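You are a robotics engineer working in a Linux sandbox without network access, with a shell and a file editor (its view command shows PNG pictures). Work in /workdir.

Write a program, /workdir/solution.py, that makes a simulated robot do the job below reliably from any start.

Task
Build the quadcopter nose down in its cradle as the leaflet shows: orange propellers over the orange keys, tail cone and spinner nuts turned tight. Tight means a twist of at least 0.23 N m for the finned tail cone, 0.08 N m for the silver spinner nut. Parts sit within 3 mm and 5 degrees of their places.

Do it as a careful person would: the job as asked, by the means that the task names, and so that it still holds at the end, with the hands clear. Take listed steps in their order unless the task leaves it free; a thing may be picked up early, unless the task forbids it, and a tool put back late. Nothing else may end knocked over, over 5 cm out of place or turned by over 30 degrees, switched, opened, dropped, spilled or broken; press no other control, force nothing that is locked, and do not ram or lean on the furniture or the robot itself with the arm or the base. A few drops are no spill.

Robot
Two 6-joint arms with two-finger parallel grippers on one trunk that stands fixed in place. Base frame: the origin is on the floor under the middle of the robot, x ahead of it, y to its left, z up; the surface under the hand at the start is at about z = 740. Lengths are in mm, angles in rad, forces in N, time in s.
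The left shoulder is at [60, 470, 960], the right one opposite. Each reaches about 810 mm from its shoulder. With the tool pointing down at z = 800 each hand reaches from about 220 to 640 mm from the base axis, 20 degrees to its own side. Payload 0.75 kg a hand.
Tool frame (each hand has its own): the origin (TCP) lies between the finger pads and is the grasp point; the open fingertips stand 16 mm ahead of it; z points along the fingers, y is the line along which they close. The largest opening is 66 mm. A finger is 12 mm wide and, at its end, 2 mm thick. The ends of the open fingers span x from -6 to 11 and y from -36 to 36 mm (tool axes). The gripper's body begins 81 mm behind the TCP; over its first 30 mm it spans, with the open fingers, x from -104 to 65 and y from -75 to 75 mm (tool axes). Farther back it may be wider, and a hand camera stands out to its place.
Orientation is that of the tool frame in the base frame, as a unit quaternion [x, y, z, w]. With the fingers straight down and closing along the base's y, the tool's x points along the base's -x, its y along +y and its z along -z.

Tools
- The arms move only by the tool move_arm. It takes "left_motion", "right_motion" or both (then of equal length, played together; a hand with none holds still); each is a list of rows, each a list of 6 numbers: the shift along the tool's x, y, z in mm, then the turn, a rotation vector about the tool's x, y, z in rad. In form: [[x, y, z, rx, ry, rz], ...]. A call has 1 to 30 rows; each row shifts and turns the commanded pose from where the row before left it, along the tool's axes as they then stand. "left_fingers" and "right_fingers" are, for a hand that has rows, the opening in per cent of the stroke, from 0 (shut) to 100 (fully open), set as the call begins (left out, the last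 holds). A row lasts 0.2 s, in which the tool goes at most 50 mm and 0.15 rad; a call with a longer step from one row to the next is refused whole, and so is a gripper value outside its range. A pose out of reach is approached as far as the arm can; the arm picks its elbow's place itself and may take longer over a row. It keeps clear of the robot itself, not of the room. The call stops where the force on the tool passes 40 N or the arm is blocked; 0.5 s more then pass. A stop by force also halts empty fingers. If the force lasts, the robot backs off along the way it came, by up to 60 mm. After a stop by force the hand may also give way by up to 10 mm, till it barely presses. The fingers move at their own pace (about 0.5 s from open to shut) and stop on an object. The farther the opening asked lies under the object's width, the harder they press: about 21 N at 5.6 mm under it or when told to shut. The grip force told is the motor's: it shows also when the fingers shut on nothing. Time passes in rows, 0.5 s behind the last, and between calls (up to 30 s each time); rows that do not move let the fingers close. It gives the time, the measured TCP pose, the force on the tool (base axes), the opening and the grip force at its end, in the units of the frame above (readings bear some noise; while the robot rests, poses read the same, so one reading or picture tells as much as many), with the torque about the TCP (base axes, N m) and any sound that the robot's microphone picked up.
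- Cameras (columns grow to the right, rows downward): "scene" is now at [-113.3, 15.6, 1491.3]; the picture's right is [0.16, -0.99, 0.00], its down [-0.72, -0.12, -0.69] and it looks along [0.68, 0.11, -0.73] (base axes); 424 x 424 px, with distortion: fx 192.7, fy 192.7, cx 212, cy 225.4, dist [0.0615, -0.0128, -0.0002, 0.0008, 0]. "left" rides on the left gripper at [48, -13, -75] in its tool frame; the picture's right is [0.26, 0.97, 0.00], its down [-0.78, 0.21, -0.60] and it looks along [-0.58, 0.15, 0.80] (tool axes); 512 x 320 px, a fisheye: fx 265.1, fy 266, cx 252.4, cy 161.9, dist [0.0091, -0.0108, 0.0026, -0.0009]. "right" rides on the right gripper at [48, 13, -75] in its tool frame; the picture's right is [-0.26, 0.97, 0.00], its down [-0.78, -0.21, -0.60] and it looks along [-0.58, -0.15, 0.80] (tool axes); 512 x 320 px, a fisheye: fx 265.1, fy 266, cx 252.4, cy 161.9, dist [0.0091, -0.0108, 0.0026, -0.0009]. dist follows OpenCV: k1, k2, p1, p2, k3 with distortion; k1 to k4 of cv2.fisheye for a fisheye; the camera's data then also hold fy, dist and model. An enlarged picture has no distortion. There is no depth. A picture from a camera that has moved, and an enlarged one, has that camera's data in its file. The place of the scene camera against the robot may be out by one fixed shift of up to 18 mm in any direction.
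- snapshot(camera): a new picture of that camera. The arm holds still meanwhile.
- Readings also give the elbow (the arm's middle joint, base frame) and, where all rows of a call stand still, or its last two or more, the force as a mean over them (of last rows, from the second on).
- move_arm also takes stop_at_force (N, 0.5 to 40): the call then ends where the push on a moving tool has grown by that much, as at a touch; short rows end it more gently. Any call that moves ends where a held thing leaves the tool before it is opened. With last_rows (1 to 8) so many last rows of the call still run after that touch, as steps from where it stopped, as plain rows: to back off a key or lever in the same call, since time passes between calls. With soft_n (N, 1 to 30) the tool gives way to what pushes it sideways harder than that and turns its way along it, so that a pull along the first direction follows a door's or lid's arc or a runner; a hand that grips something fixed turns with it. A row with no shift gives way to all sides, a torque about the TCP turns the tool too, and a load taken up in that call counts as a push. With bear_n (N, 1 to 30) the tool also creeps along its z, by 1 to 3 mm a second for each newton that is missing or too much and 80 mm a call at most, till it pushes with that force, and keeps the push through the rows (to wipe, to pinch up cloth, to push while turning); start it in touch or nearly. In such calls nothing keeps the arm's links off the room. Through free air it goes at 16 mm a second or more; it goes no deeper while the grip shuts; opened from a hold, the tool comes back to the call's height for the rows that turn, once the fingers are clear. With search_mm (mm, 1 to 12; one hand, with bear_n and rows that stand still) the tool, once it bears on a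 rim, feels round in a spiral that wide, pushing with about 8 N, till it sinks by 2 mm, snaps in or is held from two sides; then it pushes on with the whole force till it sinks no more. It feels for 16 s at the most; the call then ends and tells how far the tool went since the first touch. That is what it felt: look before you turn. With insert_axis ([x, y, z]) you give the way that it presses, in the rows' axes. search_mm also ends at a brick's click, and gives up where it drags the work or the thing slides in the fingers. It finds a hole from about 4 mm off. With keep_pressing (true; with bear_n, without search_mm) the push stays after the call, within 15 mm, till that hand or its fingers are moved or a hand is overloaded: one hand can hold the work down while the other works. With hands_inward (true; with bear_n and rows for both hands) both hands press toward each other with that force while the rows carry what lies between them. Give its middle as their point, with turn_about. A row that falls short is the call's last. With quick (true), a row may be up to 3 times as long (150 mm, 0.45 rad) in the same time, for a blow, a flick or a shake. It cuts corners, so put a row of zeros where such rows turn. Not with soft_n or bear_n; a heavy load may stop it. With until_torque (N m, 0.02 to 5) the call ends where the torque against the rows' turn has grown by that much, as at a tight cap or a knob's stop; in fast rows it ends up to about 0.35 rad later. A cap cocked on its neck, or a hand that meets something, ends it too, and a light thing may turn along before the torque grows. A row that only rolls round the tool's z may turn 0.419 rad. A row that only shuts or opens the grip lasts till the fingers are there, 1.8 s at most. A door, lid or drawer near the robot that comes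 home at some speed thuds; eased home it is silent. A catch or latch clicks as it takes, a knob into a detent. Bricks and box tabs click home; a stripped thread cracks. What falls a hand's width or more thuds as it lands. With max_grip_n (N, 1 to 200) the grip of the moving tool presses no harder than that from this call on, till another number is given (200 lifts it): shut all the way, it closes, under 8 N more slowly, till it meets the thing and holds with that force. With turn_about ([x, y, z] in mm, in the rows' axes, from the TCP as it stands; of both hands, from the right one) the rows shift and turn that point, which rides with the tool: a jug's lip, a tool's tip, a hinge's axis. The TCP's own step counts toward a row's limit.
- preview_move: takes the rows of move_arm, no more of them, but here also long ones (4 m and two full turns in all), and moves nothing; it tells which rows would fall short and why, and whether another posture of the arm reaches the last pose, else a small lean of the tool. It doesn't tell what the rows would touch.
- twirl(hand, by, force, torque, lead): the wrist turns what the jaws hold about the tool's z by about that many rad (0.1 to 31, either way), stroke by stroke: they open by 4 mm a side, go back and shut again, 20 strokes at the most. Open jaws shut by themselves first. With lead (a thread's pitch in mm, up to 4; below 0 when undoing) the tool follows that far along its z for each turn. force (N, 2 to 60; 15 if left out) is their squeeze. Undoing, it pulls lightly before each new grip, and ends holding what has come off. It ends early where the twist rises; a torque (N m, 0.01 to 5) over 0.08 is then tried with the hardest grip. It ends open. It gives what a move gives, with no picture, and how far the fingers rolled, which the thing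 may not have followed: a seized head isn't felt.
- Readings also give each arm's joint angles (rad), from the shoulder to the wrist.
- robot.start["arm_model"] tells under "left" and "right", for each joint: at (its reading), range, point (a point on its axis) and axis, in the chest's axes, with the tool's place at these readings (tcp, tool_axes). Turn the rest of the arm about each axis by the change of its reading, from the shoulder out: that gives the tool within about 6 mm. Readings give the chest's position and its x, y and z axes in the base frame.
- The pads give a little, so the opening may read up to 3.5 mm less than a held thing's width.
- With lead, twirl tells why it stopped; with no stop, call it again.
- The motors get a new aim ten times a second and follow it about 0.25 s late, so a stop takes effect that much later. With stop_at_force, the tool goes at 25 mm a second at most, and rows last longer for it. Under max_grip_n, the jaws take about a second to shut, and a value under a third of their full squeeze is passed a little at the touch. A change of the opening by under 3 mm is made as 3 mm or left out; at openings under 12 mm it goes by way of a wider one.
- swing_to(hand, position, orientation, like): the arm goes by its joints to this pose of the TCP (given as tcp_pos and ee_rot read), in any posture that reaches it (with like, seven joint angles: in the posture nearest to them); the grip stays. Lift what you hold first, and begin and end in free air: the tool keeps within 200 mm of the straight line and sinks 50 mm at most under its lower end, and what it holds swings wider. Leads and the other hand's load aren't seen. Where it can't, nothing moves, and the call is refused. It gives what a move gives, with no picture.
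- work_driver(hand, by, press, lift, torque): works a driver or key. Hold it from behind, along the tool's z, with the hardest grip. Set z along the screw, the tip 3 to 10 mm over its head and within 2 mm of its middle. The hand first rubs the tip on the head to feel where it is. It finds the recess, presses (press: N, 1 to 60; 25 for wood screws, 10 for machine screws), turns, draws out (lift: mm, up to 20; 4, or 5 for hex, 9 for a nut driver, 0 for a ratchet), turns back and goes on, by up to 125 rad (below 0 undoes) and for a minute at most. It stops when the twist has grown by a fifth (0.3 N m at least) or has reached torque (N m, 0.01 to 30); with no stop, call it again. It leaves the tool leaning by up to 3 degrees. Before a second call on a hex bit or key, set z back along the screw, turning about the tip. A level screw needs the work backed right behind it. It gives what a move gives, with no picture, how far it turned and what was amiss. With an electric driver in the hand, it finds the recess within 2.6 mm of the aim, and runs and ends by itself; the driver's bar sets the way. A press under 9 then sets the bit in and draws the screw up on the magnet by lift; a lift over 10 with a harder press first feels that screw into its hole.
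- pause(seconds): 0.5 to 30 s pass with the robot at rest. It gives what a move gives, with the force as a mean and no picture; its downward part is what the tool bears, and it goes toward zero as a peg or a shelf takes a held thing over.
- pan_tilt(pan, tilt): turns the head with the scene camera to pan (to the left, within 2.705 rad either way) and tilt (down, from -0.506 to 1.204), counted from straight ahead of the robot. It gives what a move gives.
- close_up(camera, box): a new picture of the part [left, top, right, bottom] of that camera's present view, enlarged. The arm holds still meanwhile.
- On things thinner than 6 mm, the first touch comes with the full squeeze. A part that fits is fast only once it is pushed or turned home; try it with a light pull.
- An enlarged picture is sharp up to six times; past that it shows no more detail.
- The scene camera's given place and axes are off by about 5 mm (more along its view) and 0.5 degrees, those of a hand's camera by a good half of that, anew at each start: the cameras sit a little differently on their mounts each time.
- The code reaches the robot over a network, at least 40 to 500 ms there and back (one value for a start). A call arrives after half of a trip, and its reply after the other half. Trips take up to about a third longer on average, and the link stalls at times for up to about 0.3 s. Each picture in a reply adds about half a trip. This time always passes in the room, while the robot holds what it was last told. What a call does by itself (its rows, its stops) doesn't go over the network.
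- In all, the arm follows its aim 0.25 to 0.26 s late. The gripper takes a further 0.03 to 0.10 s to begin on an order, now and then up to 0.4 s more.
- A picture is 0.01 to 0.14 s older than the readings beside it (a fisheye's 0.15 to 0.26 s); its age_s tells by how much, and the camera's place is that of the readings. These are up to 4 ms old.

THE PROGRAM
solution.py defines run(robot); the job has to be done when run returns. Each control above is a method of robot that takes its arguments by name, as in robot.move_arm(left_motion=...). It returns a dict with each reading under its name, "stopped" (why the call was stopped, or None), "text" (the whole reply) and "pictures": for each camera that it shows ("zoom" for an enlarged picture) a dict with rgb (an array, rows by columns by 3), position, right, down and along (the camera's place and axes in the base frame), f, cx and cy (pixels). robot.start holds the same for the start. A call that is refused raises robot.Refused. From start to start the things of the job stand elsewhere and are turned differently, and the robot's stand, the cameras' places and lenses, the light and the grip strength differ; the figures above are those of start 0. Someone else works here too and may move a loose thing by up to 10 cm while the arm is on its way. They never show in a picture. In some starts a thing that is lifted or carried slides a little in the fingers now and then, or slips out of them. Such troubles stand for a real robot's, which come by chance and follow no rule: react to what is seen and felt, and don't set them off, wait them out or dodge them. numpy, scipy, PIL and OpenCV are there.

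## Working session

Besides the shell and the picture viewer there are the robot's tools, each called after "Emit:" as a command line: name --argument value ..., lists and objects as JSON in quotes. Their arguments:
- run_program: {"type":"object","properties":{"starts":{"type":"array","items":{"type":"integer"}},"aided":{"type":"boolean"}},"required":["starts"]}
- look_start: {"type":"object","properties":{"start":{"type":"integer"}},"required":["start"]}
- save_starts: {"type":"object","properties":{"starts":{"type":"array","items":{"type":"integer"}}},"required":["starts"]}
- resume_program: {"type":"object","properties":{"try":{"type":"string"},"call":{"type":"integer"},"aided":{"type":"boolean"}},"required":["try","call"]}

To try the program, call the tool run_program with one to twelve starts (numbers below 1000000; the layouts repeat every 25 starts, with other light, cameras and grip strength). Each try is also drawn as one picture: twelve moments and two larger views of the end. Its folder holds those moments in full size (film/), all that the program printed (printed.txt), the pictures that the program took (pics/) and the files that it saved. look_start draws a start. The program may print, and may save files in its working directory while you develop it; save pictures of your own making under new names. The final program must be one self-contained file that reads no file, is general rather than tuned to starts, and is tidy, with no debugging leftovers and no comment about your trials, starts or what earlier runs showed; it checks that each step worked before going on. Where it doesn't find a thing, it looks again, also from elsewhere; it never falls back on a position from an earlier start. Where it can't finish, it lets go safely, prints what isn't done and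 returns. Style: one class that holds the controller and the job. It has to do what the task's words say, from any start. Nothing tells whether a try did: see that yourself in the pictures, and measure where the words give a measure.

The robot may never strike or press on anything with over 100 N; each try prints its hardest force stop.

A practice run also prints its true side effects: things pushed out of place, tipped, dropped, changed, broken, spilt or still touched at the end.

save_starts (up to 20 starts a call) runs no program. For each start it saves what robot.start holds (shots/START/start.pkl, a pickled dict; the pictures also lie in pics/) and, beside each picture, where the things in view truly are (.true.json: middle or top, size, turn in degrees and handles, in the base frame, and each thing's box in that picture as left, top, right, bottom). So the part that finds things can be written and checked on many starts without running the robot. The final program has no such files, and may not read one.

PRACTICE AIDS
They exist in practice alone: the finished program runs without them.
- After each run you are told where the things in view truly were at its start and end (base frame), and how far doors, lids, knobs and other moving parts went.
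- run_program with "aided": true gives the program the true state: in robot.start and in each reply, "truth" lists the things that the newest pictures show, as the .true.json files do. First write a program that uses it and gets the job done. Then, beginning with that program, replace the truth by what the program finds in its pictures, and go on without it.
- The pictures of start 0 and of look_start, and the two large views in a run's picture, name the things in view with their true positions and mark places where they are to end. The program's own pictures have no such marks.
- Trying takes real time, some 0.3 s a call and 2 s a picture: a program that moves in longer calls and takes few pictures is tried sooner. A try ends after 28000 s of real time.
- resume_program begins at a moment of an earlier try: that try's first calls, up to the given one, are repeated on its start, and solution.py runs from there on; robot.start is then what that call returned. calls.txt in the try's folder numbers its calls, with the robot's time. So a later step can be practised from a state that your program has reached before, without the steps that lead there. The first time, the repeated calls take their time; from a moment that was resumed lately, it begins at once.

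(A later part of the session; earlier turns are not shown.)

```bash
cd /workdir; grep -v "oriented" runs/061_start215/log.txt | cut -c1-200 | head -70
```

```text
[388s cpu1 c280] SEAT 7 wing [491.04 -53.04 924.42]
[395s cpu4 c282]   fit 131 left wing q0.76 n400 d0.7/-0.3 r0.4
[395s cpu5 c282] pick_for wing [4.46  inf] [0.74 1.78] [10.92   inf]
[400s cpu5 c284]   fit 132 left wing q0.82 n400 d0.8/-0.6 r0.2
[402s cpu5 c286]   fit 133 left wing q0.77 n400 d0.1/0.4 r0.2
[405s cpu5 c288] grip wing width 50.2 49.1 [ 0.81 -0.62  1.87 -0.09 -0.03  0.  ]
[406s cpu5 c290]   fit 134 left wing q0.82 n400 d0.8/-0.1 r0.9
[406s cpu5 c290] fetch left inf True
[406s cpu6 c290]   swap 4.452807693084382 relay inf
[414s cpu6 c293]   fit 135 left wing q0.83 n400 d0.0/-0.1 r0.1
[417s cpu6 c295]   fit 136 right wing q0.78 n400 d0.6/-1.6 r0.4
[421s cpu7 c297]   fit 137 right wing q0.69 n400 d1.2/-0.2 r0.2
[423s cpu7 c299]   fit 138 right wing q0.71 n394 d1.2/-0.2 r0.1
[426s cpu7 c302] grip wing width 28.8 28.9 [-0.71  0.89 -0.14  0.31 -0.15 -0.25]
[429s cpu7 c305]   fit 139 left wing q0.83 n400 d1.4/-0.0 r0.7
[429s cpu7 c306]   fit 140 right wing q0.74 n400 d1.4/-0.8 r0.6
[429s cpu7 c306] fetch right 0.8316609021646875 False
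[439s cpu8 c309]   fit 141 right wing q0.78 n400 d0.3/-0.2 r0.2
[439s cpu8 c310]   fit 142 left wing q0.84 n166 d1.1/1.6 r0.2
[439s cpu8 c311]   fit 143 right wing q0.77 n400 d0.2/-0.0 r0.1
[439s cpu8 c312]   fit 144 scene fuselage q0.91 n298 d0.5/1.8 r0.8
[439s cpu8 c313]   fit 145 scene wing q0.92 n41 d0.4/0.0 r0.1
[445s cpu9 c315]   fit 146 left wing q0.76 n400 d1.4/-0.2 r0.3
[445s cpu9 c316]   fit 147 left fuselage q0.89 n400 d0.4/0.2 r0.1
[448s cpu9 c318]   fit 148 left wing q0.72 n289 d0.5/-1.2 r0.2
[448s cpu9 c319]   fit 149 left fuselage q0.85 n400 d0.6/-0.3 r0.1
[448s cpu9 c319] lined wing [-0.72 -1.38 57.86] rot [-0.08 -0.6   0.17] [0.1, 0.1, 0.5] 28.9
[450s cpu10 c321]   fit 150 left wing q0.71 n297 d0.6/-1.1 r0.2
[450s cpu10 c322]   fit 151 left fuselage q0.84 n400 d0.1/0.1 r0.0
[450s cpu10 c323]   fit 152 right wing q0.77 n400 d0.1/-0.1 r0.1
[450s cpu10 c324]   fit 153 scene wing q0.93 n40 d0.5/0.7 r0.0
[450s cpu10 c325]   fit 154 scene fuselage q0.91 n298 d0.6/1.8 r0.1
[452s cpu10 c326]    land wing [ 1.01  0.62 52.81] rot [-0.34 -0.37 -0.46] [-1.1, -1.3, 0.2] 28.9
[454s cpu10 c328]    land wing [-0.21 -0.2  55.56] rot [0.08 0.18 0.12] [1.0, 0.0, 0.6] 28.9
[458s cpu10 c331]    lower left 0.4 lag 0.7
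[458s cpu10 c332]   fit 155 left wing q0.73 n289 d0.8/-0.4 r0.1
[458s cpu10 c333]   fit 156 left fuselage q0.84 n400 d0.2/0.2 r0.2
[458s cpu11 c334]   fit 157 right wing q0.78 n400 d0.1/-0.1 r0.0
[458s cpu11 c335]   fit 158 scene wing q0.91 n36 d0.2/0.6 r0.0
[458s cpu11 c336]   fit 159 scene fuselage q0.91 n293 d0.6/2.0 r0.1
[458s cpu11 c336] sunk wing [ 0.17 -0.26 43.84] rot [0.12 0.15 0.02] [0.7, 0.7, 1.3] 28.9
[471s cpu11 c347]    lower left 0.9 lag 5.5
[471s cpu11 c348]   fit 160 left wing q0.71 n208 d2.0/-1.3 r3.0
[471s cpu11 c349]   fit 161 left fuselage q0.81 n400 d0.3/0.1 r0.3
[471s cpu11 c350]   fit 162 right wing q0.77 n340 d1.6/0.9 r2.7
[471s cpu12 c351]   fit 163 right fuselage q0.77 n223 d0.7/-0.0 r0.1
[471s cpu12 c352]   fit 164 scene wing q0.74 n32 d1.9/1.1 r6.2
[471s cpu12 c353]   fit 165 scene fuselage q0.90 n304 d0.5/1.3 r0.1
[471s cpu12 c353] sunk wing [0.27 8.02 0.02] rot [8.55 0.61 0.08] [-3.1, -3.9, 5.1] 28.9
[473s cpu12 c354]    draw_out 3.0890678704409242 [20. -0. 45.]
[481s cpu12 c359]   fit 166 right wing q0.73 n363 d0.4/-2.0 r1.2
[481s cpu12 c360]   fit 167 right fuselage q0.84 n400 d1.0/-0.0 r0.4
[487s cpu13 c362]   fit 168 right wing q0.73 n400 d1.4/-1.2 r0.4
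[487s cpu13 c363]   fit 169 right fuselage q0.84 n400 d0.5/0.4 r0.1
[492s cpu13 c365]   fit 170 right wing q0.61 n280 d0.5/-0.4 r0.1
[492s cpu14 c366]   fit 171 right fuselage q0.79 n400 d0.2/-0.2 r0.1
[492s cpu14 c366] gauge True wing [-1.02 -0.38  0.4 ] rot [-0.02  0.92  0.19]
[492s cpu14 c366] SETBACK AttributeError("Can't get local object 'run.<locals>.<lambda>'") checkpoint:86 < install:81 < advance:2856
Traceback (most recent call last):
  File "/workdir/dev/built.py", line 2843, in attempt
    return task()
  File "/workdir/dev/built.py", line 2856, in advance
    self.install(seat)
    ~~~~~~~~~~~~^^^^^^
  File "/workdir/dev/harness.py", line 81, in install
    super().install(seat); s.checkpoint(f's{sum(x.done for x in s.seats)}')
                           ~~~~~~~~~~~~^^^^^^^^^^^^^^^^^^^^^^^^^^^^^^^^^^^^
  File "/workdir/dev/harness.py", line 86, in checkpoint
    pickle.dump(d,open(f'ck_{name}.pkl','wb'))
    ~~~~~~~~~~~^^^^^^^^^^^^^^^^^^^^^^^^^^^^^^^
```

```bash
cd /workdir; ls; wc -l src/*; cat src/l_job.py
```

```text
dev
fits
pics
runs
shots
solution.py
src
start0
v
    20 src/_head.py
   169 src/a_geometry.py
   186 src/b_shapes.py
   182 src/c_parts.py
   161 src/c_zkinds.py
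   352 src/d_vision.py
   152 src/e_estimate.py
   178 src/f_see.py
   260 src/f_zfind.py
   220 src/g_move.py
   137 src/h_plan.py
   225 src/i_handle.py
   202 src/j_build.py
   238 src/k_screw.py
   190 src/l_job.py
  2872 total

    # ---- the job

    def add_seat(self, kind, on, T):
        self.seats.append(SimpleNamespace(number=len(self.seats), kind=kind, on=on, pose=T, part=None, done=False))
        return self.seats[-1]

    def lay_out(self):
        """The seats of all parts, each on the one that bears it. The fuselage's keys lie along its x."""
        body = self.add_seat("fuselage", None, shift(0, 0, 184.3))
        for k in range(4):
            wing = self.add_seat("wing", body, pose(rz(k * np.pi / 2)) @ shift(105.1, 0, 0))
            self.add_seat("white propeller" if k % 2 else "orange propeller", wing, shift(0, 0, 18.1))
            self.add_seat("nut", wing, shift(0, 0, 24.9))
        for kind, z in (("pack", -70), ("controller", -8), ("cone", 0)):
            self.add_seat(kind, body, shift(0, 0, z))

    def remoteness(self, seat):
        return min(np.linalg.norm(self.seat_pose(seat)[:3, 3] - shoulder(hand)) for hand in HANDS)

    def next_seat(self):
        """In the leaflet's order; within a step the farthest first, while nothing stands before it."""
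        return min((seat for seat in self.seats if not seat.done), default=None,
                   key=lambda seat: (STEPS[seat.kind], seat.part is None, -self.remoteness(seat)))

    def ghost(self, seat):
        return shape_of(*KINDS[seat.kind].model), self.seat_pose(seat)

    def prospects(self, thing, *seats):
        """The obstacles among which the part will lie when its step has come and those seats are taken, too."""
        step_number = STEPS[thing.kind]
        return self.obstacles(but=[thing, *(each for each in self.lying() if STEPS[each.kind] < step_number)],
                              ghosts=[self.ghost(seat) for seat in self.seats
                                      if seat.part is None and (STEPS[seat.kind] < step_number or seat in seats)])

    def choose(self, seat):
        """The part for the seat: the one in hand, else the one that the growing craft would bar most."""
        parts = [thing for thing in self.named(seat.kind) if not thing.fitted]
        if not parts:
            raise Setback(f"no {seat.kind} is found")
        for thing in filter(self.holder, parts):
            return thing
        costs = np.array([self.pick_costs(thing, fine=0).min() for thing in parts])
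        if np.isinf(costs.min()):
            return self.uncover(parts, seat)
        if seat.kind == "wing":
            wings = [each for each in self.seats if each.kind == "wing"]
            later = np.array([self.pick_costs(thing, self.prospects(thing, *wings)).min() for thing in parts])
            costs -= 2 * (later - costs.clip(0, 20)).clip(0, 5)
        return parts[(costs + self.rng.uniform(0, 0.1 + 1.5 * self.setbacks, len(parts))).argmin()]

    def uncover(self, parts, seat):
        """Moves away a neighbour that keeps the hands from one of the parts, and gives that part."""
        for thing, neighbour in sorted(itertools.product(parts, self.lying()),
                                       key=lambda pair: np.linalg.norm(self.middle(pair[0]) - self.middle(pair[1])))[:10]:
            if (neighbour is not thing and np.isfinite(self.pick_costs(neighbour).min())
                    and np.isfinite(self.pick_costs(thing, self.obstacles(but=[thing, neighbour])).min())):
                self.move_aside(neighbour, self.prospects(neighbour, seat))
                return thing
        return self.rng.choice(parts)

    def clear_site(self, seat, chosen):
        """Moves away the parts that lie in the seat's way, or that no hand would get at under the craft."""
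        shape, T = self.ghost(seat)
        for thing in self.lying():
            if thing is not chosen and thing.moves < 3:
                obstacles = self.prospects(thing, seat)
                later = self.pick_costs(thing, obstacles).min()
                in_way = room(shape, T[None], gather([(thing.shape, self.where(thing))]), 8)[0] < 8
                if in_way or later > 4 and later > self.pick_costs(thing, fine=0).min() + 2.5:
                    thing.moves += 1
                    self.move_aside(thing, obstacles)

    def install(self, seat):
        for arm in self.arms:
            if arm.held and (arm.held.kind != seat.kind or seat.part):
                self.move_aside(arm.held, self.prospects(arm.held, seat))
        if seat.part is None:
            thing = self.choose(seat)
            if STEPS[seat.kind] <= STEPS["wing"] and not self.holder(thing):
                self.clear_site(seat, thing)
            self.fit(thing, seat)
        {"cone": self.screw_cone, "nut": self.screw_nut}.get(seat.kind, self.secure)(seat)
        seat.done = True

    def forget(self, thing):
        """Gives a part up for lost; it will be sought, first where it was."""
        self.hint = self.middle(thing)
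        self.attach(thing, None)
        self.things.remove(thing)

    def note_loss(self, arm):
        """The hand has lost its part. If that was over its seat, it may be in it."""
        thing, seat = arm.held, self.next_seat()
        arm.held = None
        if seat and seat.kind == thing.kind and seat.part is None:
            stand = self.standing(thing, seat)
            if stand.off < 12 and stand.height < KINDS[seat.kind].stroke + LIFT + 30:
                return self.take_seat(thing, seat)
        self.forget(thing)

    def withdraw(self, arm):
        """Takes the hand out of whatever it was doing."""
        arm.way = []
        for _ in range(3):
            if arm.held and arm.opening < arm.grip_width - 3:
                self.note_loss(arm)
            if arm.held is None and arm.squeeze > 5:
                self.set_fingers(arm, min(arm.opening + SPARE, STROKE))
            if self.clearance(arm, self.joints(arm)[None], self.obstacles(arm), 8, arm.opening, self.load(arm)) < 8:
                with contextlib.suppress(Setback):
                    self.lift(arm) if arm.held else self.back_off(arm, 30)

    def recover(self):
        """After a setback: clears the hands, and makes sure anew of where everything is."""
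        arms = sorted(self.arms, key=lambda arm: arm.held is not None)
        for arm in arms:
            self.withdraw(arm)
        for arm in arms:
            if arm.held is None:
                self.park(arm)
            elif self.check_hold(arm) is False and not self.look(arm.camera, arm.held, slack=9 * self.slip(arm)):
                if not self.look(self.scene, arm.held, slack=9 * self.slip(arm)) and arm.grip_width < 6:
                    self.note_loss(arm)
        for thing in self.lying():
            if self.look(self.scene, thing, slack=spread(3, 6)) is False:
                thing.sure = False
        if any(map(self.missing, PARTS)):
            self.scan_table()
        self.take_stock()

    def look_over(self):
        """Sees that the cone and the nuts, which hold all else, are still down; those that are not are to be done again."""
        for arm in self.arms:
            self.park(arm)
        for seat in self.seats:
            if KINDS[seat.kind].pitch:
                self.shaken(seat.part)
                if self.look(self.scene, seat.part) is False:
                    seat.done = self.gauge(seat).height < 2.5

    def attempt(self, task):
        """Does a task, anew after setbacks."""
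        self.setbacks = 0
        while self.setbacks < 10 and self.patience:
            try:
                if self.setbacks and self.seats:
                    self.recover()
                return task()
            except Exception as error:
                print(f"Setback: {error}.")
                self.troubled(error)  # DEV
                self.setbacks, self.patience = self.setbacks + 1, self.patience - 1
        raise Setback("too many setbacks")

    def troubled(self, error):   # DEV
        pass   # DEV

    def advance(self):
        if seat := self.next_seat():
            self.say('SEAT', seat.number, seat.kind, self.seat_pose(seat)[:3, 3])  # DEV
            self.install(seat)
        if self.next_seat() is None:
            self.look_over()

    def leave(self):
        """Puts down what the hands hold, and takes them clear."""
        for _, arm in itertools.product(range(3), self.arms):
                self.withdraw(arm)
                if arm.held:
                    self.move_aside(arm.held, self.obstacles(but=[arm.held]))
                self.park(arm)

    def build(self):
        try:
            self.attempt(self.get_ready)
            self.lay_out()
            for _ in range(3 * len(self.seats)):
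                if not all(seat.done for seat in self.seats):
                    self.attempt(self.advance)
        except Setback as error:
            print(f"Giving up: {error}.")
        self.leave()
        undone = [seat.kind for seat in self.seats if not seat.done] if self.seats else ["the whole craft"]
        print(f"Not done: {', '.join(undone)}." if undone else "The quadcopter is built.")


def run(robot):
    Builder(robot).build()
```

```bash
cd /workdir; cat src/j_build.py
```

```text
    # ---- putting parts in place

    def base(self, seat):
        """The thing that bears the seat, or None while that is still to be fitted."""
        return seat.on.part if seat.on else self.cradle

    def seat_pose(self, seat, height=0.0):
        base = self.base(seat)
        return (self.where(base) if base else self.seat_pose(seat.on)) @ seat.pose @ shift(0, 0, height)

    def ideal_pose(self, seat):
        """Where the seat would be if no part had any play."""
        return (self.ideal_pose(seat.on) if seat.on else self.where(self.cradle)) @ seat.pose

    def standing(self, thing, seat):
        """How far the part's leading point is beside and above its place in the seat, and by how much the part leans."""
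        D, lead = inv(self.seat_pose(seat)) @ self.where(thing), KINDS[thing.kind].lead
        offset = apply(D, lead) - lead
        return SimpleNamespace(aside=offset[:2], off=np.hypot(*offset[:2]), height=offset[2], lean=np.arccos(min(D[2, 2], 1)))

    def tell(self, tag, thing, seat, arm=None):  # DEV
        D, s = inv(self.seat_pose(seat)) @ self.where(thing), self.standing(thing, seat)  # DEV
        self.say(tag, thing.kind, np.r_[s.aside, s.height], 'rot', 57.3 * rlog(D[:3, :3] @ rz(-np.round(np.arctan2(D[1, 0], D[0, 0]) / (np.pi / 2)) * np.pi / 2)), *([self.last[arm.hand + '_ft_force'], arm.opening] if arm else []))  # DEV

    def tool_for(self, arm, seat, height):
        return self.seat_pose(seat, height) @ inv(arm.held.pose)

    def best_spin(self, arm, seat, later):
        """What it costs to fit the part as the hand holds it, and which way round; a thread needs room for a first turn."""
        part = KINDS[seat.kind]
        costs = self.hold_costs(arm, self.seat_pose(seat, part.drop) @ part.spins @ inv(arm.held.pose), round(arm.grip_width),
                                part.stroke - part.drop + part.hover, self.obstacles(but=[arm.held]), 1)
        above = self.seat_pose(seat, part.stroke + part.hover) @ part.spins @ inv(arm.held.pose)
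        costs[np.isinf(self.strain(arm, inverse(arm.hand, above), GIVE))] = np.inf
        turning = sum(np.minimum(np.roll(costs, k), 6) / (k + 2) for k in range(1, 4 * bool(part.pitch)))
        best = (costs + turning + later).argmin()
        return costs[best] + later[best], part.spins[best]

    def glance(self, thing, base, slack=None):
        """Looks at both from where the cameras are. Tells whether any of them found the first."""
        return any([self.look(camera, thing, base, slack=slack) for camera in (*(arm.camera for arm in self.arms), self.scene)])

    def shaken(self, thing):
        """A part of the craft, and those that bear it, may have moved within their play."""
        while thing is not None:
            self.loosen(thing, KINDS[thing.kind].play)
            thing = thing.parent

    def line_up(self, arm, seat):
        """Brings the held part above its seat, and the other hand's camera to watch."""
        thing, part, base = arm.held, KINDS[seat.kind], self.base(seat)
        self.reach(arm, self.tool_for(arm, seat, part.stroke + part.hover))
        seen = self.check_hold(arm)
        self.shaken(base)
        self.glance(base, thing)
        arm.way = [inverse(arm.hand, self.tool_for(arm, seat, height) @ shift(0, 0, -back))
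                   for height in (part.stroke, part.drop - 8) for back in (0, 45)]
        if not (self.inspect(thing, [self.other(arm)], base, 0.3, part.lead, self.slip(arm)) or seen):
            raise Setback(f"the {thing.kind} is not seen in the hand")
        if not thing.oriented:
            raise Setback(f"the {thing.kind} is not seen to be the right way round")
        self.tell('lined', thing, seat, arm)  # DEV

    def land(self, arm, seat, aside):
        """Comes down to just above the seat's mouth, anew till the part stops in line with it, but for `aside`."""
        thing, part = arm.held, KINDS[seat.kind]
        for attempt in range(4):
            self.slide(arm, self.tool_for(arm, seat, part.stroke + 12), 5)
            if attempt == 0:
                self.glance(thing, self.base(seat))
            self.slide(arm, self.seat_pose(seat) @ shift(*aside, part.stroke + 5) @ inv(thing.pose), 2.5)
            self.tell('   land', thing, seat, arm)  # DEV
            if np.linalg.norm(self.standing(thing, seat).aside - aside) < 0.6 + 0.1 * attempt:
                break

    def sink(self, arm, seat, height):
        """Lowers the held part towards a height above its seat, and looks where both are then, for they give way."""
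        lead = KINDS[seat.kind].lead
        self.lower(arm, apply(arm.held.pose, lead), apply(self.seat_pose(seat, height), lead)[2])
        self.check_grip(arm)
        self.shaken(self.base(seat))
        seen = self.glance(arm.held, self.base(seat), self.slip(arm))  # DEV
        self.tell('sunk', arm.held, seat, arm)  # DEV
        return seen  # DEV
        return self.glance(arm.held, self.base(seat), self.slip(arm))

    def enter(self, arm, seat):
        """Pecks at the seat's mouth till the part is seen to be in it, or the seat comes up with it."""
        thing, part = arm.held, KINDS[seat.kind]
        way_in = min(part.stroke - part.drop, 5)
        for attempt in range(10):
            self.land(arm, seat, self.rng.normal(size=2) * min(0.2 * attempt, 0.7))
            seen = self.sink(arm, seat, part.stroke - min(way_in + 2.5, 6))
            stand, level = self.standing(thing, seat), self.middle(thing)[2]
            if (seen or attempt > 2) and stand.height < part.stroke - way_in / 2 + 0.1 * attempt and stand.off < 2.5:
                return
            self.nudge(arm, 18 * Z, 4)
            self.shaken(self.base(seat))
            seen = self.glance(thing, self.base(seat), self.slip(arm))
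            rise, parted = self.middle(thing)[2] - level, self.standing(thing, seat).height - stand.height
            self.say(f'   rise {rise:.1f} parted {parted:.1f}')  # DEV
            if seen and stand.height < part.stroke + 1.5 and stand.off < 2.5 and rise > 3.5 and parted < rise / 3:
                return self.nudge(arm, -16 * Z, 4)
        raise Setback(f"the {thing.kind} does not go in")

    def push_in(self, arm, seat):
        """Takes a part that has entered as deep as the hand can go. Where it sticks, it is eased and lined up anew;
        once it is well in, it may also be left to slide."""
        thing, part = arm.held, KINDS[seat.kind]
        heights = np.linspace(part.drop if part.pitch else 0, part.drop, 9)
        costs = self.hold_costs(arm, np.array([self.tool_for(arm, seat, height) for height in heights]),
                                round(arm.grip_width), 0, self.obstacles(but=[thing]), 0)
        goal = heights[(np.minimum(costs, 20 - heights / 4) + heights / 8).argmin()]
        for tried in range(4):
            if self.standing(thing, seat).height > goal + 0.7:
                self.sink(arm, seat, goal - 1)
            height = self.standing(thing, seat).height
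            if height < max(goal + 3, part.drop + 1 + tried * (part.stroke - part.drop) / 5):
                return
            self.slide(arm, self.tool_for(arm, seat, min(height + 2, part.stroke - 2)), 2.5, free=False)
        raise Setback(f"the {thing.kind} jams")

    def take_seat(self, thing, seat):
        """From now on the part counts as one of the craft; it may have slid down as far as it goes."""
        part = KINDS[seat.kind]
        height, keyless = min(self.standing(thing, seat).height, part.stroke), len(part.spins) > 4
        fall = max(height - part.drop * bool(part.pitch), 0)
        heading = gap(self.seat_pose(seat), self.where(thing))[5] * keyless
        self.reset(thing, self.base(seat), seat.pose @ pose(rz(heading), (0, 0, height - fall)),
                   spread((0.3, 0.3, 0.7), (1, 1, 1 + 9 * keyless)))
        seat.part, seat.turned, seat.slack, thing.fitted = thing, -heading, spread((0.5, 0.5, 2 + fall / 2), 2), True

    def unseat(self, seat, seen=True):
        """The seat's part counts as a loose one again."""
        thing, seat.part, seat.done = seat.part, None, False
        thing.fitted = False
        if seen:
            self.attach(thing, None)
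        else:
            self.forget(thing)

    def fit(self, thing, seat):
        arm = self.fetch(thing, seat)
        self.line_up(arm, seat)
        self.enter(arm, seat)
        self.push_in(arm, seat)
        if KINDS[seat.kind].pitch:
            self.first_turn(arm, seat)
        self.let_go(arm)
        self.take_seat(thing, seat)
        self.back_off(arm)
        arm.way = []

    def gauge(self, seat, within=0.5):
        """Measures how the part stands in its seat. One that is not in it counts as loose again, unless its thread holds it."""
        thing, part, base = seat.part, KINDS[seat.kind], self.base(seat)
        held = part.pitch and seat.turned > 1 and self.setbacks < 4
        self.shaken(thing)
        self.loosen(thing, spread((0.2, 0.2, 1.5), 1))
        for slack, rise in [(seat.slack, 0)] * 2 if held else ((seat.slack, 0), (spread(7, 15), 0), (spread(7, 15), part.stroke)):
            thing.pose = thing.pose @ shift(0, 0, rise)
            if found := self.inspect(thing, self.arms, base, within, part.top, slack, dip=0.8 if thing.kind == "pack" else 0.35):
                break
            thing.pose = thing.pose @ shift(0, 0, -rise)
        stand = self.standing(thing, seat)
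        self.tell(f'gauge {found}', thing, seat)  # DEV
        if found is None and not held:
            raise Setback(f"the {thing.kind} cannot be seen in its seat")
        if not held and (not found or stand.off > 3 or stand.height > part.stroke):
            self.unseat(seat, found)
            raise Setback(f"the {thing.kind} is not in its seat")
        return stand

    def press(self, seat):
        """Pushes the part home with the shut fingertips, if a hand gets at it."""
        thing, top = seat.part, np.array(KINDS[seat.kind].top)
        tools, above = self.seat_pose(seat) @ pokes(top), self.standing(thing, seat).height
        obstacles = self.obstacles(but=[thing], ghosts=[(thing.shape, self.seat_pose(seat, -2))])
        costs = np.array([self.hold_costs(arm, tools, -SPARE, above + 20, obstacles, 1) for arm in self.arms])
        if np.isinf(costs.min()):
            return
        side, i = np.unravel_index((costs + self.rng.uniform(0, 0.5, costs.shape)).argmin(), costs.shape)
        arm, spot = self.arms[side], apply(self.seat_pose(seat), top)
        self.set_fingers(arm, 0)
        self.reach(arm, shift(0, 0, above + 20) @ tools[i])
        self.slide(arm, shift(0, 0, above + 5) @ tools[i], 4)
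        self.lower(arm, apply(inv(tools[i]), spot), spot[2] - 3, 9)
        self.slide(arm, shift(0, 0, above + 20) @ tools[i])
        self.take_seat(thing, seat)

    def secure(self, seat):
        """Sees to it that the part is home. One that stays well out of its seat is to be taken out and fitted anew."""
        for tried in range(5):
            stand = self.gauge(seat)
            if stand.height < min(1.2 + 0.3 * tried, 2.4) and stand.lean < 0.07:
                return
            if tried < 4 and (tried or stand.height > 2):
                self.press(seat)
        if stand.height > 4 and np.isfinite(self.pick_costs(seat.part).min()):
            self.unseat(seat)
        raise Setback(f"the {seat.kind} does not go home")
```

```bash
cd /workdir; ls runs/061_start215 runs/061_start215/* | head -80; grep -v " fit \|TEXT\|oriented" runs/061_start215/log.txt | tail -60 | cut -c1-220
```

```text
runs/061_start215/calls.txt
runs/061_start215/ck_fail.pkl
runs/061_start215/ck_s3.pkl
runs/061_start215/ck_t1.pkl
runs/061_start215/film.png
runs/061_start215/log.pkl
runs/061_start215/log.txt
runs/061_start215/moves.pkl
runs/061_start215/printed.txt
runs/061_start215/solution.py

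runs/061_start215:
calls.txt
ck_fail.pkl
ck_s3.pkl
ck_t1.pkl
film
film.png
fits
log.pkl
log.txt
moves.pkl
pics
printed.txt
solution.py

runs/061_start215/film:
00_169s.png
01_188s.png
02_210s.png
03_222s.png
04_247s.png
05_275s.png
06_308s.png
07_348s.png
08_389s.png
09_414s.png
10_460s.png
11_493s.png

runs/061_start215/fits:
131.jpg
132.jpg
133.jpg
134.jpg
135.jpg
136.jpg
137.jpg
138.jpg
139.jpg
140.jpg
141.jpg
142.jpg
143.jpg
144.jpg
145.jpg
146.jpg
147.jpg
148.jpg
149.jpg
150.jpg
151.jpg
152.jpg
153.jpg
154.jpg
155.jpg
156.jpg
157.jpg
158.jpg
159.jpg
160.jpg
161.jpg
162.jpg
163.jpg
164.jpg
165.jpg
166.jpg
167.jpg
168.jpg
169.jpg
[388s cpu1 c280] SEAT 7 wing [491.04 -53.04 924.42]
[395s cpu5 c282] pick_for wing [4.46  inf] [0.74 1.78] [10.92   inf]
[405s cpu5 c288] grip wing width 50.2 49.1 [ 0.81 -0.62  1.87 -0.09 -0.03  0.  ]
[406s cpu5 c290] fetch left inf True
[406s cpu6 c290]   swap 4.452807693084382 relay inf
[426s cpu7 c302] grip wing width 28.8 28.9 [-0.71  0.89 -0.14  0.31 -0.15 -0.25]
[429s cpu7 c306] fetch right 0.8316609021646875 False
[448s cpu9 c319] lined wing [-0.72 -1.38 57.86] rot [-0.08 -0.6   0.17] [0.1, 0.1, 0.5] 28.9
[452s cpu10 c326]    land wing [ 1.01  0.62 52.81] rot [-0.34 -0.37 -0.46] [-1.1, -1.3, 0.2] 28.9
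[454s cpu10 c328]    land wing [-0.21 -0.2  55.56] rot [0.08 0.18 0.12] [1.0, 0.0, 0.6] 28.9
[458s cpu10 c331]    lower left 0.4 lag 0.7
[458s cpu11 c336] sunk wing [ 0.17 -0.26 43.84] rot [0.12 0.15 0.02] [0.7, 0.7, 1.3] 28.9
[471s cpu11 c347]    lower left 0.9 lag 5.5
[471s cpu12 c353] sunk wing [0.27 8.02 0.02] rot [8.55 0.61 0.08] [-3.1, -3.9, 5.1] 28.9
[473s cpu12 c354]    draw_out 3.0890678704409242 [20. -0. 45.]
[492s cpu14 c366] gauge True wing [-1.02 -0.38  0.4 ] rot [-0.02  0.92  0.19]
[492s cpu14 c366] SETBACK AttributeError("Can't get local object 'run.<locals>.<lambda>'") checkpoint:86 < install:81 < advance:2856
Traceback (most recent call last):
  File "/workdir/dev/built.py", line 2843, in attempt
    return task()
  File "/workdir/dev/built.py", line 2856, in advance
    self.install(seat)
    ~~~~~~~~~~~~^^^^^^
  File "/workdir/dev/harness.py", line 81, in install
    super().install(seat); s.checkpoint(f's{sum(x.done for x in s.seats)}')
                           ~~~~~~~~~~~~^^^^^^^^^^^^^^^^^^^^^^^^^^^^^^^^^^^^
  File "/workdir/dev/harness.py", line 86, in checkpoint
    pickle.dump(d,open(f'ck_{name}.pkl','wb'))
    ~~~~~~~~~~~^^^^^^^^^^^^^^^^^^^^^^^^^^^^^^^
AttributeError: Can't get local object 'run.<locals>.<lambda>'

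During handling of the above exception, another exception occurred:

Traceback (most recent call last):
  File "/workdir/dev/harness.py", line 112, in run
    try: f(robot,box)
         ~^^^^^^^^^^^
  File "solution.py", line 7, in run
    w=min(b.named('wing'),key=lambda t:np.linalg.norm(b.middle(t)-(472,331,758))); b.choose=lambda seat: w; b.attempt(b.advance)
                                                                                                            ~~~~~~~~~^^^^^^^^^^^
  File "/workdir/dev/built.py", line 2846, in attempt
    self.troubled(error)  # DEV
    ~~~~~~~~~~~~~^^^^^^^
  File "/workdir/dev/harness.py", line 78, in troubled
    s.say('SETBACK',repr(error),' < '.join(f'{f.name}:{f.lineno}' for f in traceback.extract_tb(error.__traceback__)[:0:-1])); s.ntr=getattr(s,'ntr',0)+1; s.checkpoint(f't{s.ntr}')
                                                                                                                                                           ~~~~~~~~~~~~^^^^^^^^^^^^^
  File "/workdir/dev/harness.py", line 86, in checkpoint
    pickle.dump(d,open(f'ck_{name}.pkl','wb'))
    ~~~~~~~~~~~^^^^^^^^^^^^^^^^^^^^^^^^^^^^^^^
AttributeError: Can't get local object 'run.<locals>.<lambda>'
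```

View /workdir/runs/061_start215/film.png

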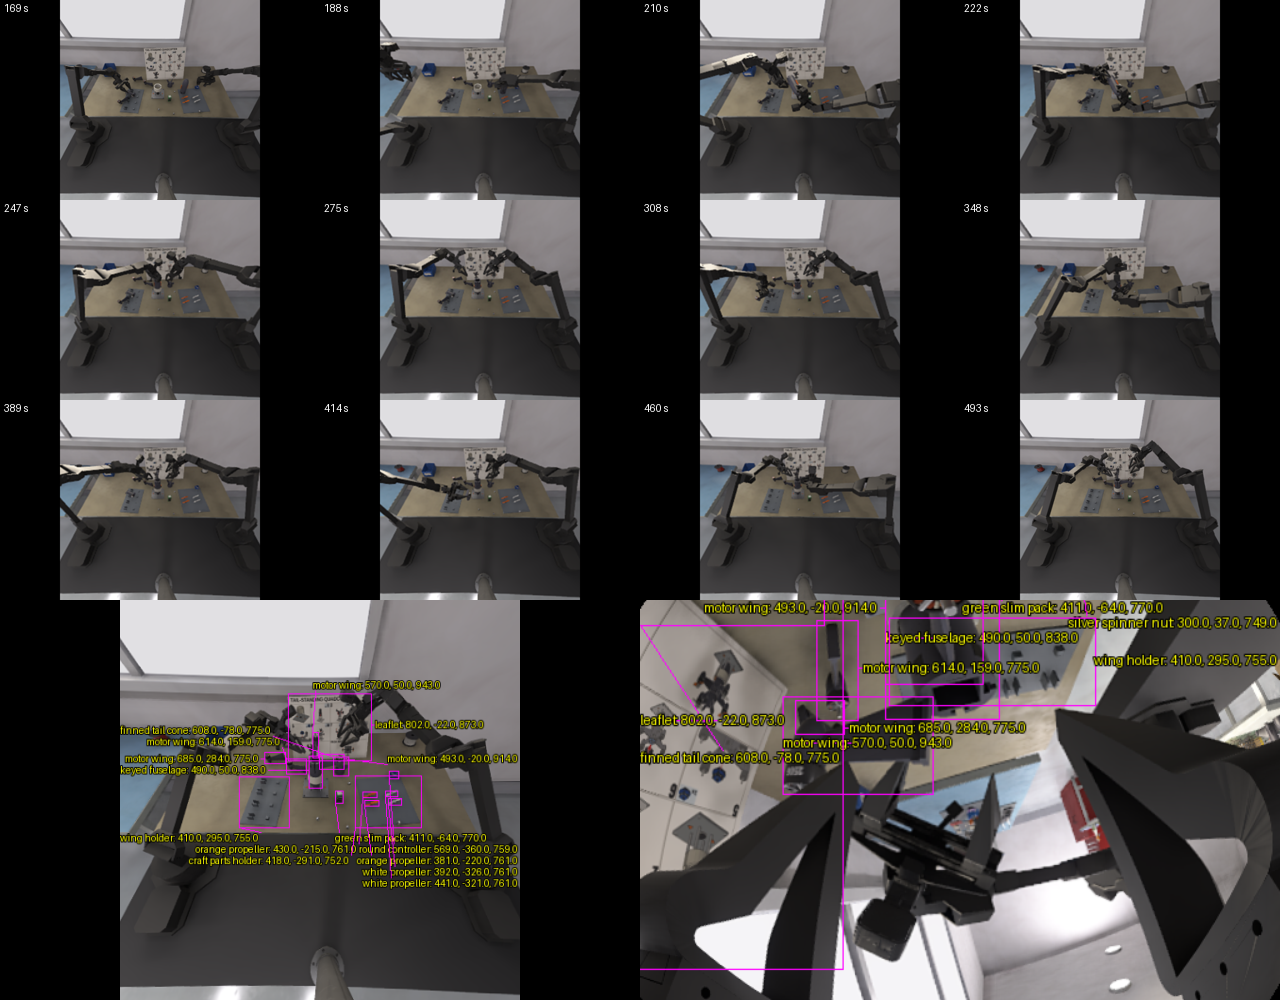

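```bash
cd /workdir; cat runs/061_start215/log.txt | tail -75 | cut -c1-200; sed -n 330,370p runs/061_start215/calls.txt | cut -c1-160
```

```text
[439s cpu8 c309]   fit 141 right wing q0.78 n400 d0.3/-0.2 r0.2
[439s cpu8 c310]   fit 142 left wing q0.84 n166 d1.1/1.6 r0.2
[439s cpu8 c311]   fit 143 right wing q0.77 n400 d0.2/-0.0 r0.1
[439s cpu8 c312]   fit 144 scene fuselage q0.91 n298 d0.5/1.8 r0.8
[439s cpu8 c313]   fit 145 scene wing q0.92 n41 d0.4/0.0 r0.1
[445s cpu9 c315]   fit 146 left wing q0.76 n400 d1.4/-0.2 r0.3
[445s cpu9 c316]   fit 147 left fuselage q0.89 n400 d0.4/0.2 r0.1
[448s cpu9 c318]   fit 148 left wing q0.72 n289 d0.5/-1.2 r0.2
[448s cpu9 c319]   fit 149 left fuselage q0.85 n400 d0.6/-0.3 r0.1
[448s cpu9 c319] lined wing [-0.72 -1.38 57.86] rot [-0.08 -0.6   0.17] [0.1, 0.1, 0.5] 28.9
[450s cpu10 c321]   fit 150 left wing q0.71 n297 d0.6/-1.1 r0.2
[450s cpu10 c322]   fit 151 left fuselage q0.84 n400 d0.1/0.1 r0.0
[450s cpu10 c323]   fit 152 right wing q0.77 n400 d0.1/-0.1 r0.1
[450s cpu10 c324]   fit 153 scene wing q0.93 n40 d0.5/0.7 r0.0
[450s cpu10 c325]   fit 154 scene fuselage q0.91 n298 d0.6/1.8 r0.1
[452s cpu10 c326]    land wing [ 1.01  0.62 52.81] rot [-0.34 -0.37 -0.46] [-1.1, -1.3, 0.2] 28.9
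[454s cpu10 c328]    land wing [-0.21 -0.2  55.56] rot [0.08 0.18 0.12] [1.0, 0.0, 0.6] 28.9
[458s cpu10 c331]    lower left 0.4 lag 0.7
[458s cpu10 c332]   fit 155 left wing q0.73 n289 d0.8/-0.4 r0.1
[458s cpu10 c333]   fit 156 left fuselage q0.84 n400 d0.2/0.2 r0.2
[458s cpu11 c334]   fit 157 right wing q0.78 n400 d0.1/-0.1 r0.0
[458s cpu11 c335]   fit 158 scene wing q0.91 n36 d0.2/0.6 r0.0
[458s cpu11 c336]   fit 159 scene fuselage q0.91 n293 d0.6/2.0 r0.1
[458s cpu11 c336] sunk wing [ 0.17 -0.26 43.84] rot [0.12 0.15 0.02] [0.7, 0.7, 1.3] 28.9
[471s cpu11 c347]    lower left 0.9 lag 5.5
[471s cpu11 c348]   fit 160 left wing q0.71 n208 d2.0/-1.3 r3.0
[471s cpu11 c349]   fit 161 left fuselage q0.81 n400 d0.3/0.1 r0.3
[471s cpu11 c350]   fit 162 right wing q0.77 n340 d1.6/0.9 r2.7
[471s cpu12 c351]   fit 163 right fuselage q0.77 n223 d0.7/-0.0 r0.1
[471s cpu12 c352]   fit 164 scene wing q0.74 n32 d1.9/1.1 r6.2
[471s cpu12 c353]   fit 165 scene fuselage q0.90 n304 d0.5/1.3 r0.1
[471s cpu12 c353] sunk wing [0.27 8.02 0.02] rot [8.55 0.61 0.08] [-3.1, -3.9, 5.1] 28.9
[473s cpu12 c354]    draw_out 3.0890678704409242 [20. -0. 45.]
[481s cpu12 c359]   fit 166 right wing q0.73 n363 d0.4/-2.0 r1.2
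[481s cpu12 c360]   fit 167 right fuselage q0.84 n400 d1.0/-0.0 r0.4
[487s cpu13 c362]   fit 168 right wing q0.73 n400 d1.4/-1.2 r0.4
[487s cpu13 c363]   fit 169 right fuselage q0.84 n400 d0.5/0.4 r0.1
[492s cpu13 c365]   fit 170 right wing q0.61 n280 d0.5/-0.4 r0.1
[492s cpu14 c366]   fit 171 right fuselage q0.79 n400 d0.2/-0.2 r0.1
[492s cpu14 c366] gauge True wing [-1.02 -0.38  0.4 ] rot [-0.02  0.92  0.19]
[492s cpu14 c366] SETBACK AttributeError("Can't get local object 'run.<locals>.<lambda>'") checkpoint:86 < install:81 < advance:2856
Traceback (most recent call last):
  File "/workdir/dev/built.py", line 2843, in attempt
    return task()
  File "/workdir/dev/built.py", line 2856, in advance
    self.install(seat)
    ~~~~~~~~~~~~^^^^^^
  File "/workdir/dev/harness.py", line 81, in install
    super().install(seat); s.checkpoint(f's{sum(x.done for x in s.seats)}')
                           ~~~~~~~~~~~~^^^^^^^^^^^^^^^^^^^^^^^^^^^^^^^^^^^^
  File "/workdir/dev/harness.py", line 86, in checkpoint
    pickle.dump(d,open(f'ck_{name}.pkl','wb'))
    ~~~~~~~~~~~^^^^^^^^^^^^^^^^^^^^^^^^^^^^^^^
AttributeError: Can't get local object 'run.<locals>.<lambda>'

During handling of the above exception, another exception occurred:

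Traceback (most recent call last):
  File "/workdir/dev/harness.py", line 112, in run
    try: f(robot,box)
         ~^^^^^^^^^^^
  File "solution.py", line 7, in run
    w=min(b.named('wing'),key=lambda t:np.linalg.norm(b.middle(t)-(472,331,758))); b.choose=lambda seat: w; b.attempt(b.advance)
                                                                                                            ~~~~~~~~~^^^^^^^^^^^
  File "/workdir/dev/built.py", line 2846, in attempt
    self.troubled(error)  # DEV
    ~~~~~~~~~~~~~^^^^^^^
  File "/workdir/dev/harness.py", line 78, in troubled
    s.say('SETBACK',repr(error),' < '.join(f'{f.name}:{f.lineno}' for f in traceback.extract_tb(error.__traceback__)[:0:-1])); s.ntr=getattr(s,'ntr',0)+1; s.checkpoint(f't{s.ntr}')
                                                                                                                                                           ~~~~~~~~~~~~^^^^^^^^^^^^^
  File "/workdir/dev/harness.py", line 86, in checkpoint
    pickle.dump(d,open(f'ck_{name}.pkl','wb'))
    ~~~~~~~~~~~^^^^^^^^^^^^^^^^^^^^^^^^^^^^^^^
AttributeError: Can't get local object 'run.<locals>.<lambda>'

330 456.6 s move_arm
331 457.5 s move_arm
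332 457.6 s close_up
333 458.1 s close_up
334 458.4 s close_up
335 458.8 s close_up
336 459.0 s close_up
337 460.3 s move_arm
338 461.5 s move_arm
339 462.7 s move_arm
340 463.9 s move_arm
341 465.1 s move_arm
342 466.3 s move_arm
343 467.3 s move_arm
344 468.3 s move_arm
345 469.1 s move_arm
346 469.9 s move_arm
347 470.7 s move_arm
348 470.8 s close_up
349 471.2 s close_up
350 471.4 s close_up
351 471.8 s close_up
352 472.0 s close_up
353 472.3 s close_up
354 473.4 s move_arm
355 474.3 s move_arm
356 475.9 s move_arm
357 478.3 s move_arm
358 481.2 s move_arm
359 481.3 s close_up
360 481.7 s close_up
361 486.8 s move_arm
362 486.9 s close_up
363 487.3 s close_up
364 492.4 s move_arm
365 492.5 s close_up
366 492.9 s close_up
```

```bash
cd /workdir; grep -v " fit \|TEXT\|oriented" runs/059_start215/log.txt | head -60 | cut -c1-200; ls runs/059_start215 runs/059_start215/film; cat runs/061_start215/printed.txt | tail -20 | cut -c1-300
```

```text
[8s cpu28 c16]   scan 1 leaf 0.86 crad 0.89 rack 0.78 tray 0.77 bin 0.87 spoo 0.81 fuse 0.84 pack 0.76 cont 0.73 cone 0.78 wing 0.83 wing 0.83 wing 0.79 ~wing 0.57 wing 0.57 oran 0.96 oran 0.96 whit 0
[119s cpu33 c55]   scan 20 nut 0.57
[128s cpu35 c61]   scan 24 nut 0.59
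[140s cpu37 c72] SEAT 0 fuselage [489.83  51.22 924.41]
[140s cpu38 c72] move_aside wing [472.1  331.31 757.93]
[146s cpu39 c74] pick_for wing [8.81  inf] [4.63 4.65] [16.01   inf]
[170s cpu40 c98] SETBACK RuntimeError('the fingers do not come round the wing') grip:2053 < pick:2131 < pick_for:2189 < move_aside:2232 < clear_site:2749 < install:2758 < install:81 < advance:2839
[170s cpu40 c98] CHECKPOINT t1 550 MB
[178s cpu41 c117] SEAT 0 fuselage [489.72  51.55 924.48]
[178s cpu42 c117] move_aside wing [471.83 331.45 757.88]
[192s cpu43 c121] pick_for wing [9.15  inf] [4.64 4.72] [16.29   inf]
[216s cpu44 c145] SETBACK RuntimeError('the fingers do not come round the wing') grip:2053 < pick:2131 < pick_for:2189 < move_aside:2232 < clear_site:2749 < install:2758 < install:81 < advance:2839
[216s cpu44 c145] CHECKPOINT t2 550 MB
[220s cpu45 c163] SEAT 0 fuselage [489.77  51.68 924.49]
[220s cpu45 c163] move_aside wing [472.1  331.48 757.8 ]
[246s cpu48 c171] pick_for wing [8.93  inf] [4.62 4.67] [14.65   inf]
[269s cpu48 c195] SETBACK RuntimeError('the fingers do not come round the wing') grip:2053 < pick:2131 < pick_for:2189 < move_aside:2232 < clear_site:2749 < install:2758 < install:81 < advance:2839
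[269s cpu48 c195] CHECKPOINT t3 551 MB
[269s cpu48 c195]    draw_out 4.882843479390219 [ -0. -20.  30.]
[277s cpu49 c215] SEAT 0 fuselage [489.66  51.81 924.45]
[289s cpu52 c219] pick_for fuselage [inf 0.2] [0.21 0.39] [ inf 3.74]
[300s cpu52 c227] grip fuselage width 56 54.8 [-0.18 -0.2   0.15  0.23  0.04 -0.02]
[302s cpu52 c229] fetch right inf False
[302s cpu53 c229]   swap 1.6290634335304592 relay inf
[319s cpu53 c239] grip fuselage width 56 55.6 [-0.19 -0.25 -0.49  0.02 -0.11 -0.02]
[320s cpu54 c240]    draw_out 5.280777937228232 [-7.39 -3.06 45.  ]
[324s cpu54 c245] fetch left 0.20698056438937984 False
[334s cpu55 c255] lined fuselage [  1.94   0.33 103.68] rot [ 0.51 -0.58  1.24] [4.8, -3.7, -1.2] 55.4
[340s cpu55 c261]    land fuselage [ 0.88 -0.33 31.74] rot [0.04 0.05 0.04] [0.9, -1.3, 0.1] 55.4
[342s cpu55 c263]    land fuselage [ 0.23 -0.81 32.53] rot [-0.16  0.03 -0.07] [0.1, -0.3, 1.1] 55.4
[345s cpu55 c265]    land fuselage [ 0.34  0.15 34.43] rot [ 0.16 -0.02  0.19] [4.2, -3.2, -0.7] 55.4
[350s cpu55 c271]    lower left 0.7 lag 6.7
[350s cpu56 c275] sunk fuselage [-0.17 -0.3  23.23] rot [-0.1  -0.41  0.3 ] [2.8, -0.6, -0.1] 55.4
[359s cpu56 c282]    lower left 0.2 lag 5.5
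[359s cpu56 c286] sunk fuselage [ 0.02 -0.56 -0.1 ] rot [-0.32 -0.63  0.39] [-0.9, 2.6, 4.7] 55.4
[365s cpu57 c291] gauge True fuselage [-1.31 -0.91  0.65] rot [-0.31  0.    0.06]
[365s cpu57 c291] CHECKPOINT s1 551 MB
[365s cpu57 c291] SEAT 10 wing [594.89  51.16 925.44]
[379s cpu60 c297] pick_for wing [8.84  inf] [0.68 2.27] [15.22   inf]
[398s cpu61 c312] SETBACK RuntimeError('the fingers do not come round the wing') grip:2053 < pick:2131 < pick_for:2189 < fetch:2210 < fit:2383 < install:2759 < install:81 < advance:2839
[398s cpu61 c312] CHECKPOINT t4 551 MB
[408s cpu62 c331] SEAT 10 wing [594.88  51.06 925.49]
[420s cpu65 c335] pick_for wing [8.81  inf] [0.68 2.27] [15.48   inf]
[437s cpu66 c349] SETBACK RuntimeError('the fingers do not come round the wing') grip:2053 < pick:2131 < pick_for:2189 < fetch:2210 < fit:2383 < install:2759 < install:81 < advance:2839
[437s cpu66 c349] CHECKPOINT t5 551 MB
[442s cpu67 c366] SEAT 10 wing [595.    50.98 925.45]
[460s cpu70 c374] pick_for wing [9.24  inf] [0.68 2.27] [15.85   inf]
[477s cpu71 c389] SETBACK RuntimeError('the fingers do not come round the wing') grip:2053 < pick:2131 < pick_for:2189 < fetch:2210 < fit:2383 < install:2759 < install:81 < advance:2839
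[477s cpu71 c389] CHECKPOINT t6 551 MB
[477s cpu71 c389]    draw_out 5.722146751500908 [-5.66 -5.66 30.  ]
[484s cpu72 c408] SEAT 10 wing [595.11  50.93 925.41]
[497s cpu75 c412] pick_for wing [5.7 inf] [0.68 2.27] [13.37   inf]
[520s cpu76 c428] grip wing width 39.5 47.0 [ 0.55  1.54 -1.02  0.34  0.25 -0.01]
[522s cpu76 c429] SETBACK RuntimeError('the fingers missed the wing') grip:2059 < pick:2131 < pick_for:2189 < fetch:2210 < fit:2383 < install:2759 < install:81 < advance:2839
[522s cpu76 c429] CHECKPOINT t7 551 MB
[522s cpu76 c429]    draw_out 1.4986424668713254 [-18.48   7.65  30.  ]
[537s cpu82 c453]   scan 207 wing 0.64
[547s cpu87 c460]   scan 211 ~wing 0.19
[547s cpu91 c462]   scan 212 ~wing 0.20
[560s cpu95 c466]   scan 214 ~wing 0.27
runs/059_start215:
calls.txt
ck_fail.pkl
ck_s1.pkl
ck_s2.pkl
ck_s3.pkl
ck_s4.pkl
ck_t1.pkl
ck_t10.pkl
ck_t11.pkl
ck_t12.pkl
ck_t13.pkl
ck_t2.pkl
ck_t3.pkl
ck_t4.pkl
ck_t5.pkl
ck_t6.pkl
ck_t7.pkl
ck_t8.pkl
ck_t9.pkl
film
film.png
fits
log.pkl
log.txt
moves.pkl
pics
printed.txt
solution.py

runs/059_start215/film:
00_0s.png
01_72s.png
02_136s.png
03_192s.png
04_267s.png
05_375s.png
06_583s.png
07_816s.png
08_1015s.png
09_1192s.png
10_1473s.png
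11_1643s.png
                                                                                                                                                           ~~~~~~~~~~~~^^^^^^^^^^^^^
  File "/workdir/dev/harness.py", line 86, in checkpoint
    pickle.dump(d,open(f'ck_{name}.pkl','wb'))
    ~~~~~~~~~~~^^^^^^^^^^^^^^^^^^^^^^^^^^^^^^^
AttributeError: Can't get local object 'run.<locals>.<lambda>'

During handling of the above exception, another exception occurred:

Traceback (most recent call last):
  File "/workdir/dev/harness.py", line 115, in run
    if box: box[0].checkpoint('fail')
            ~~~~~~~~~~~~~~~~~^^^^^^^^
  File "/workdir/dev/harness.py", line 86, in checkpoint
    pickle.dump(d,open(f'ck_{name}.pkl','wb'))
    ~~~~~~~~~~~^^^^^^^^^^^^^^^^^^^^^^^^^^^^^^^
AttributeError: Can't get local object 'run.<locals>.<lambda>'
```

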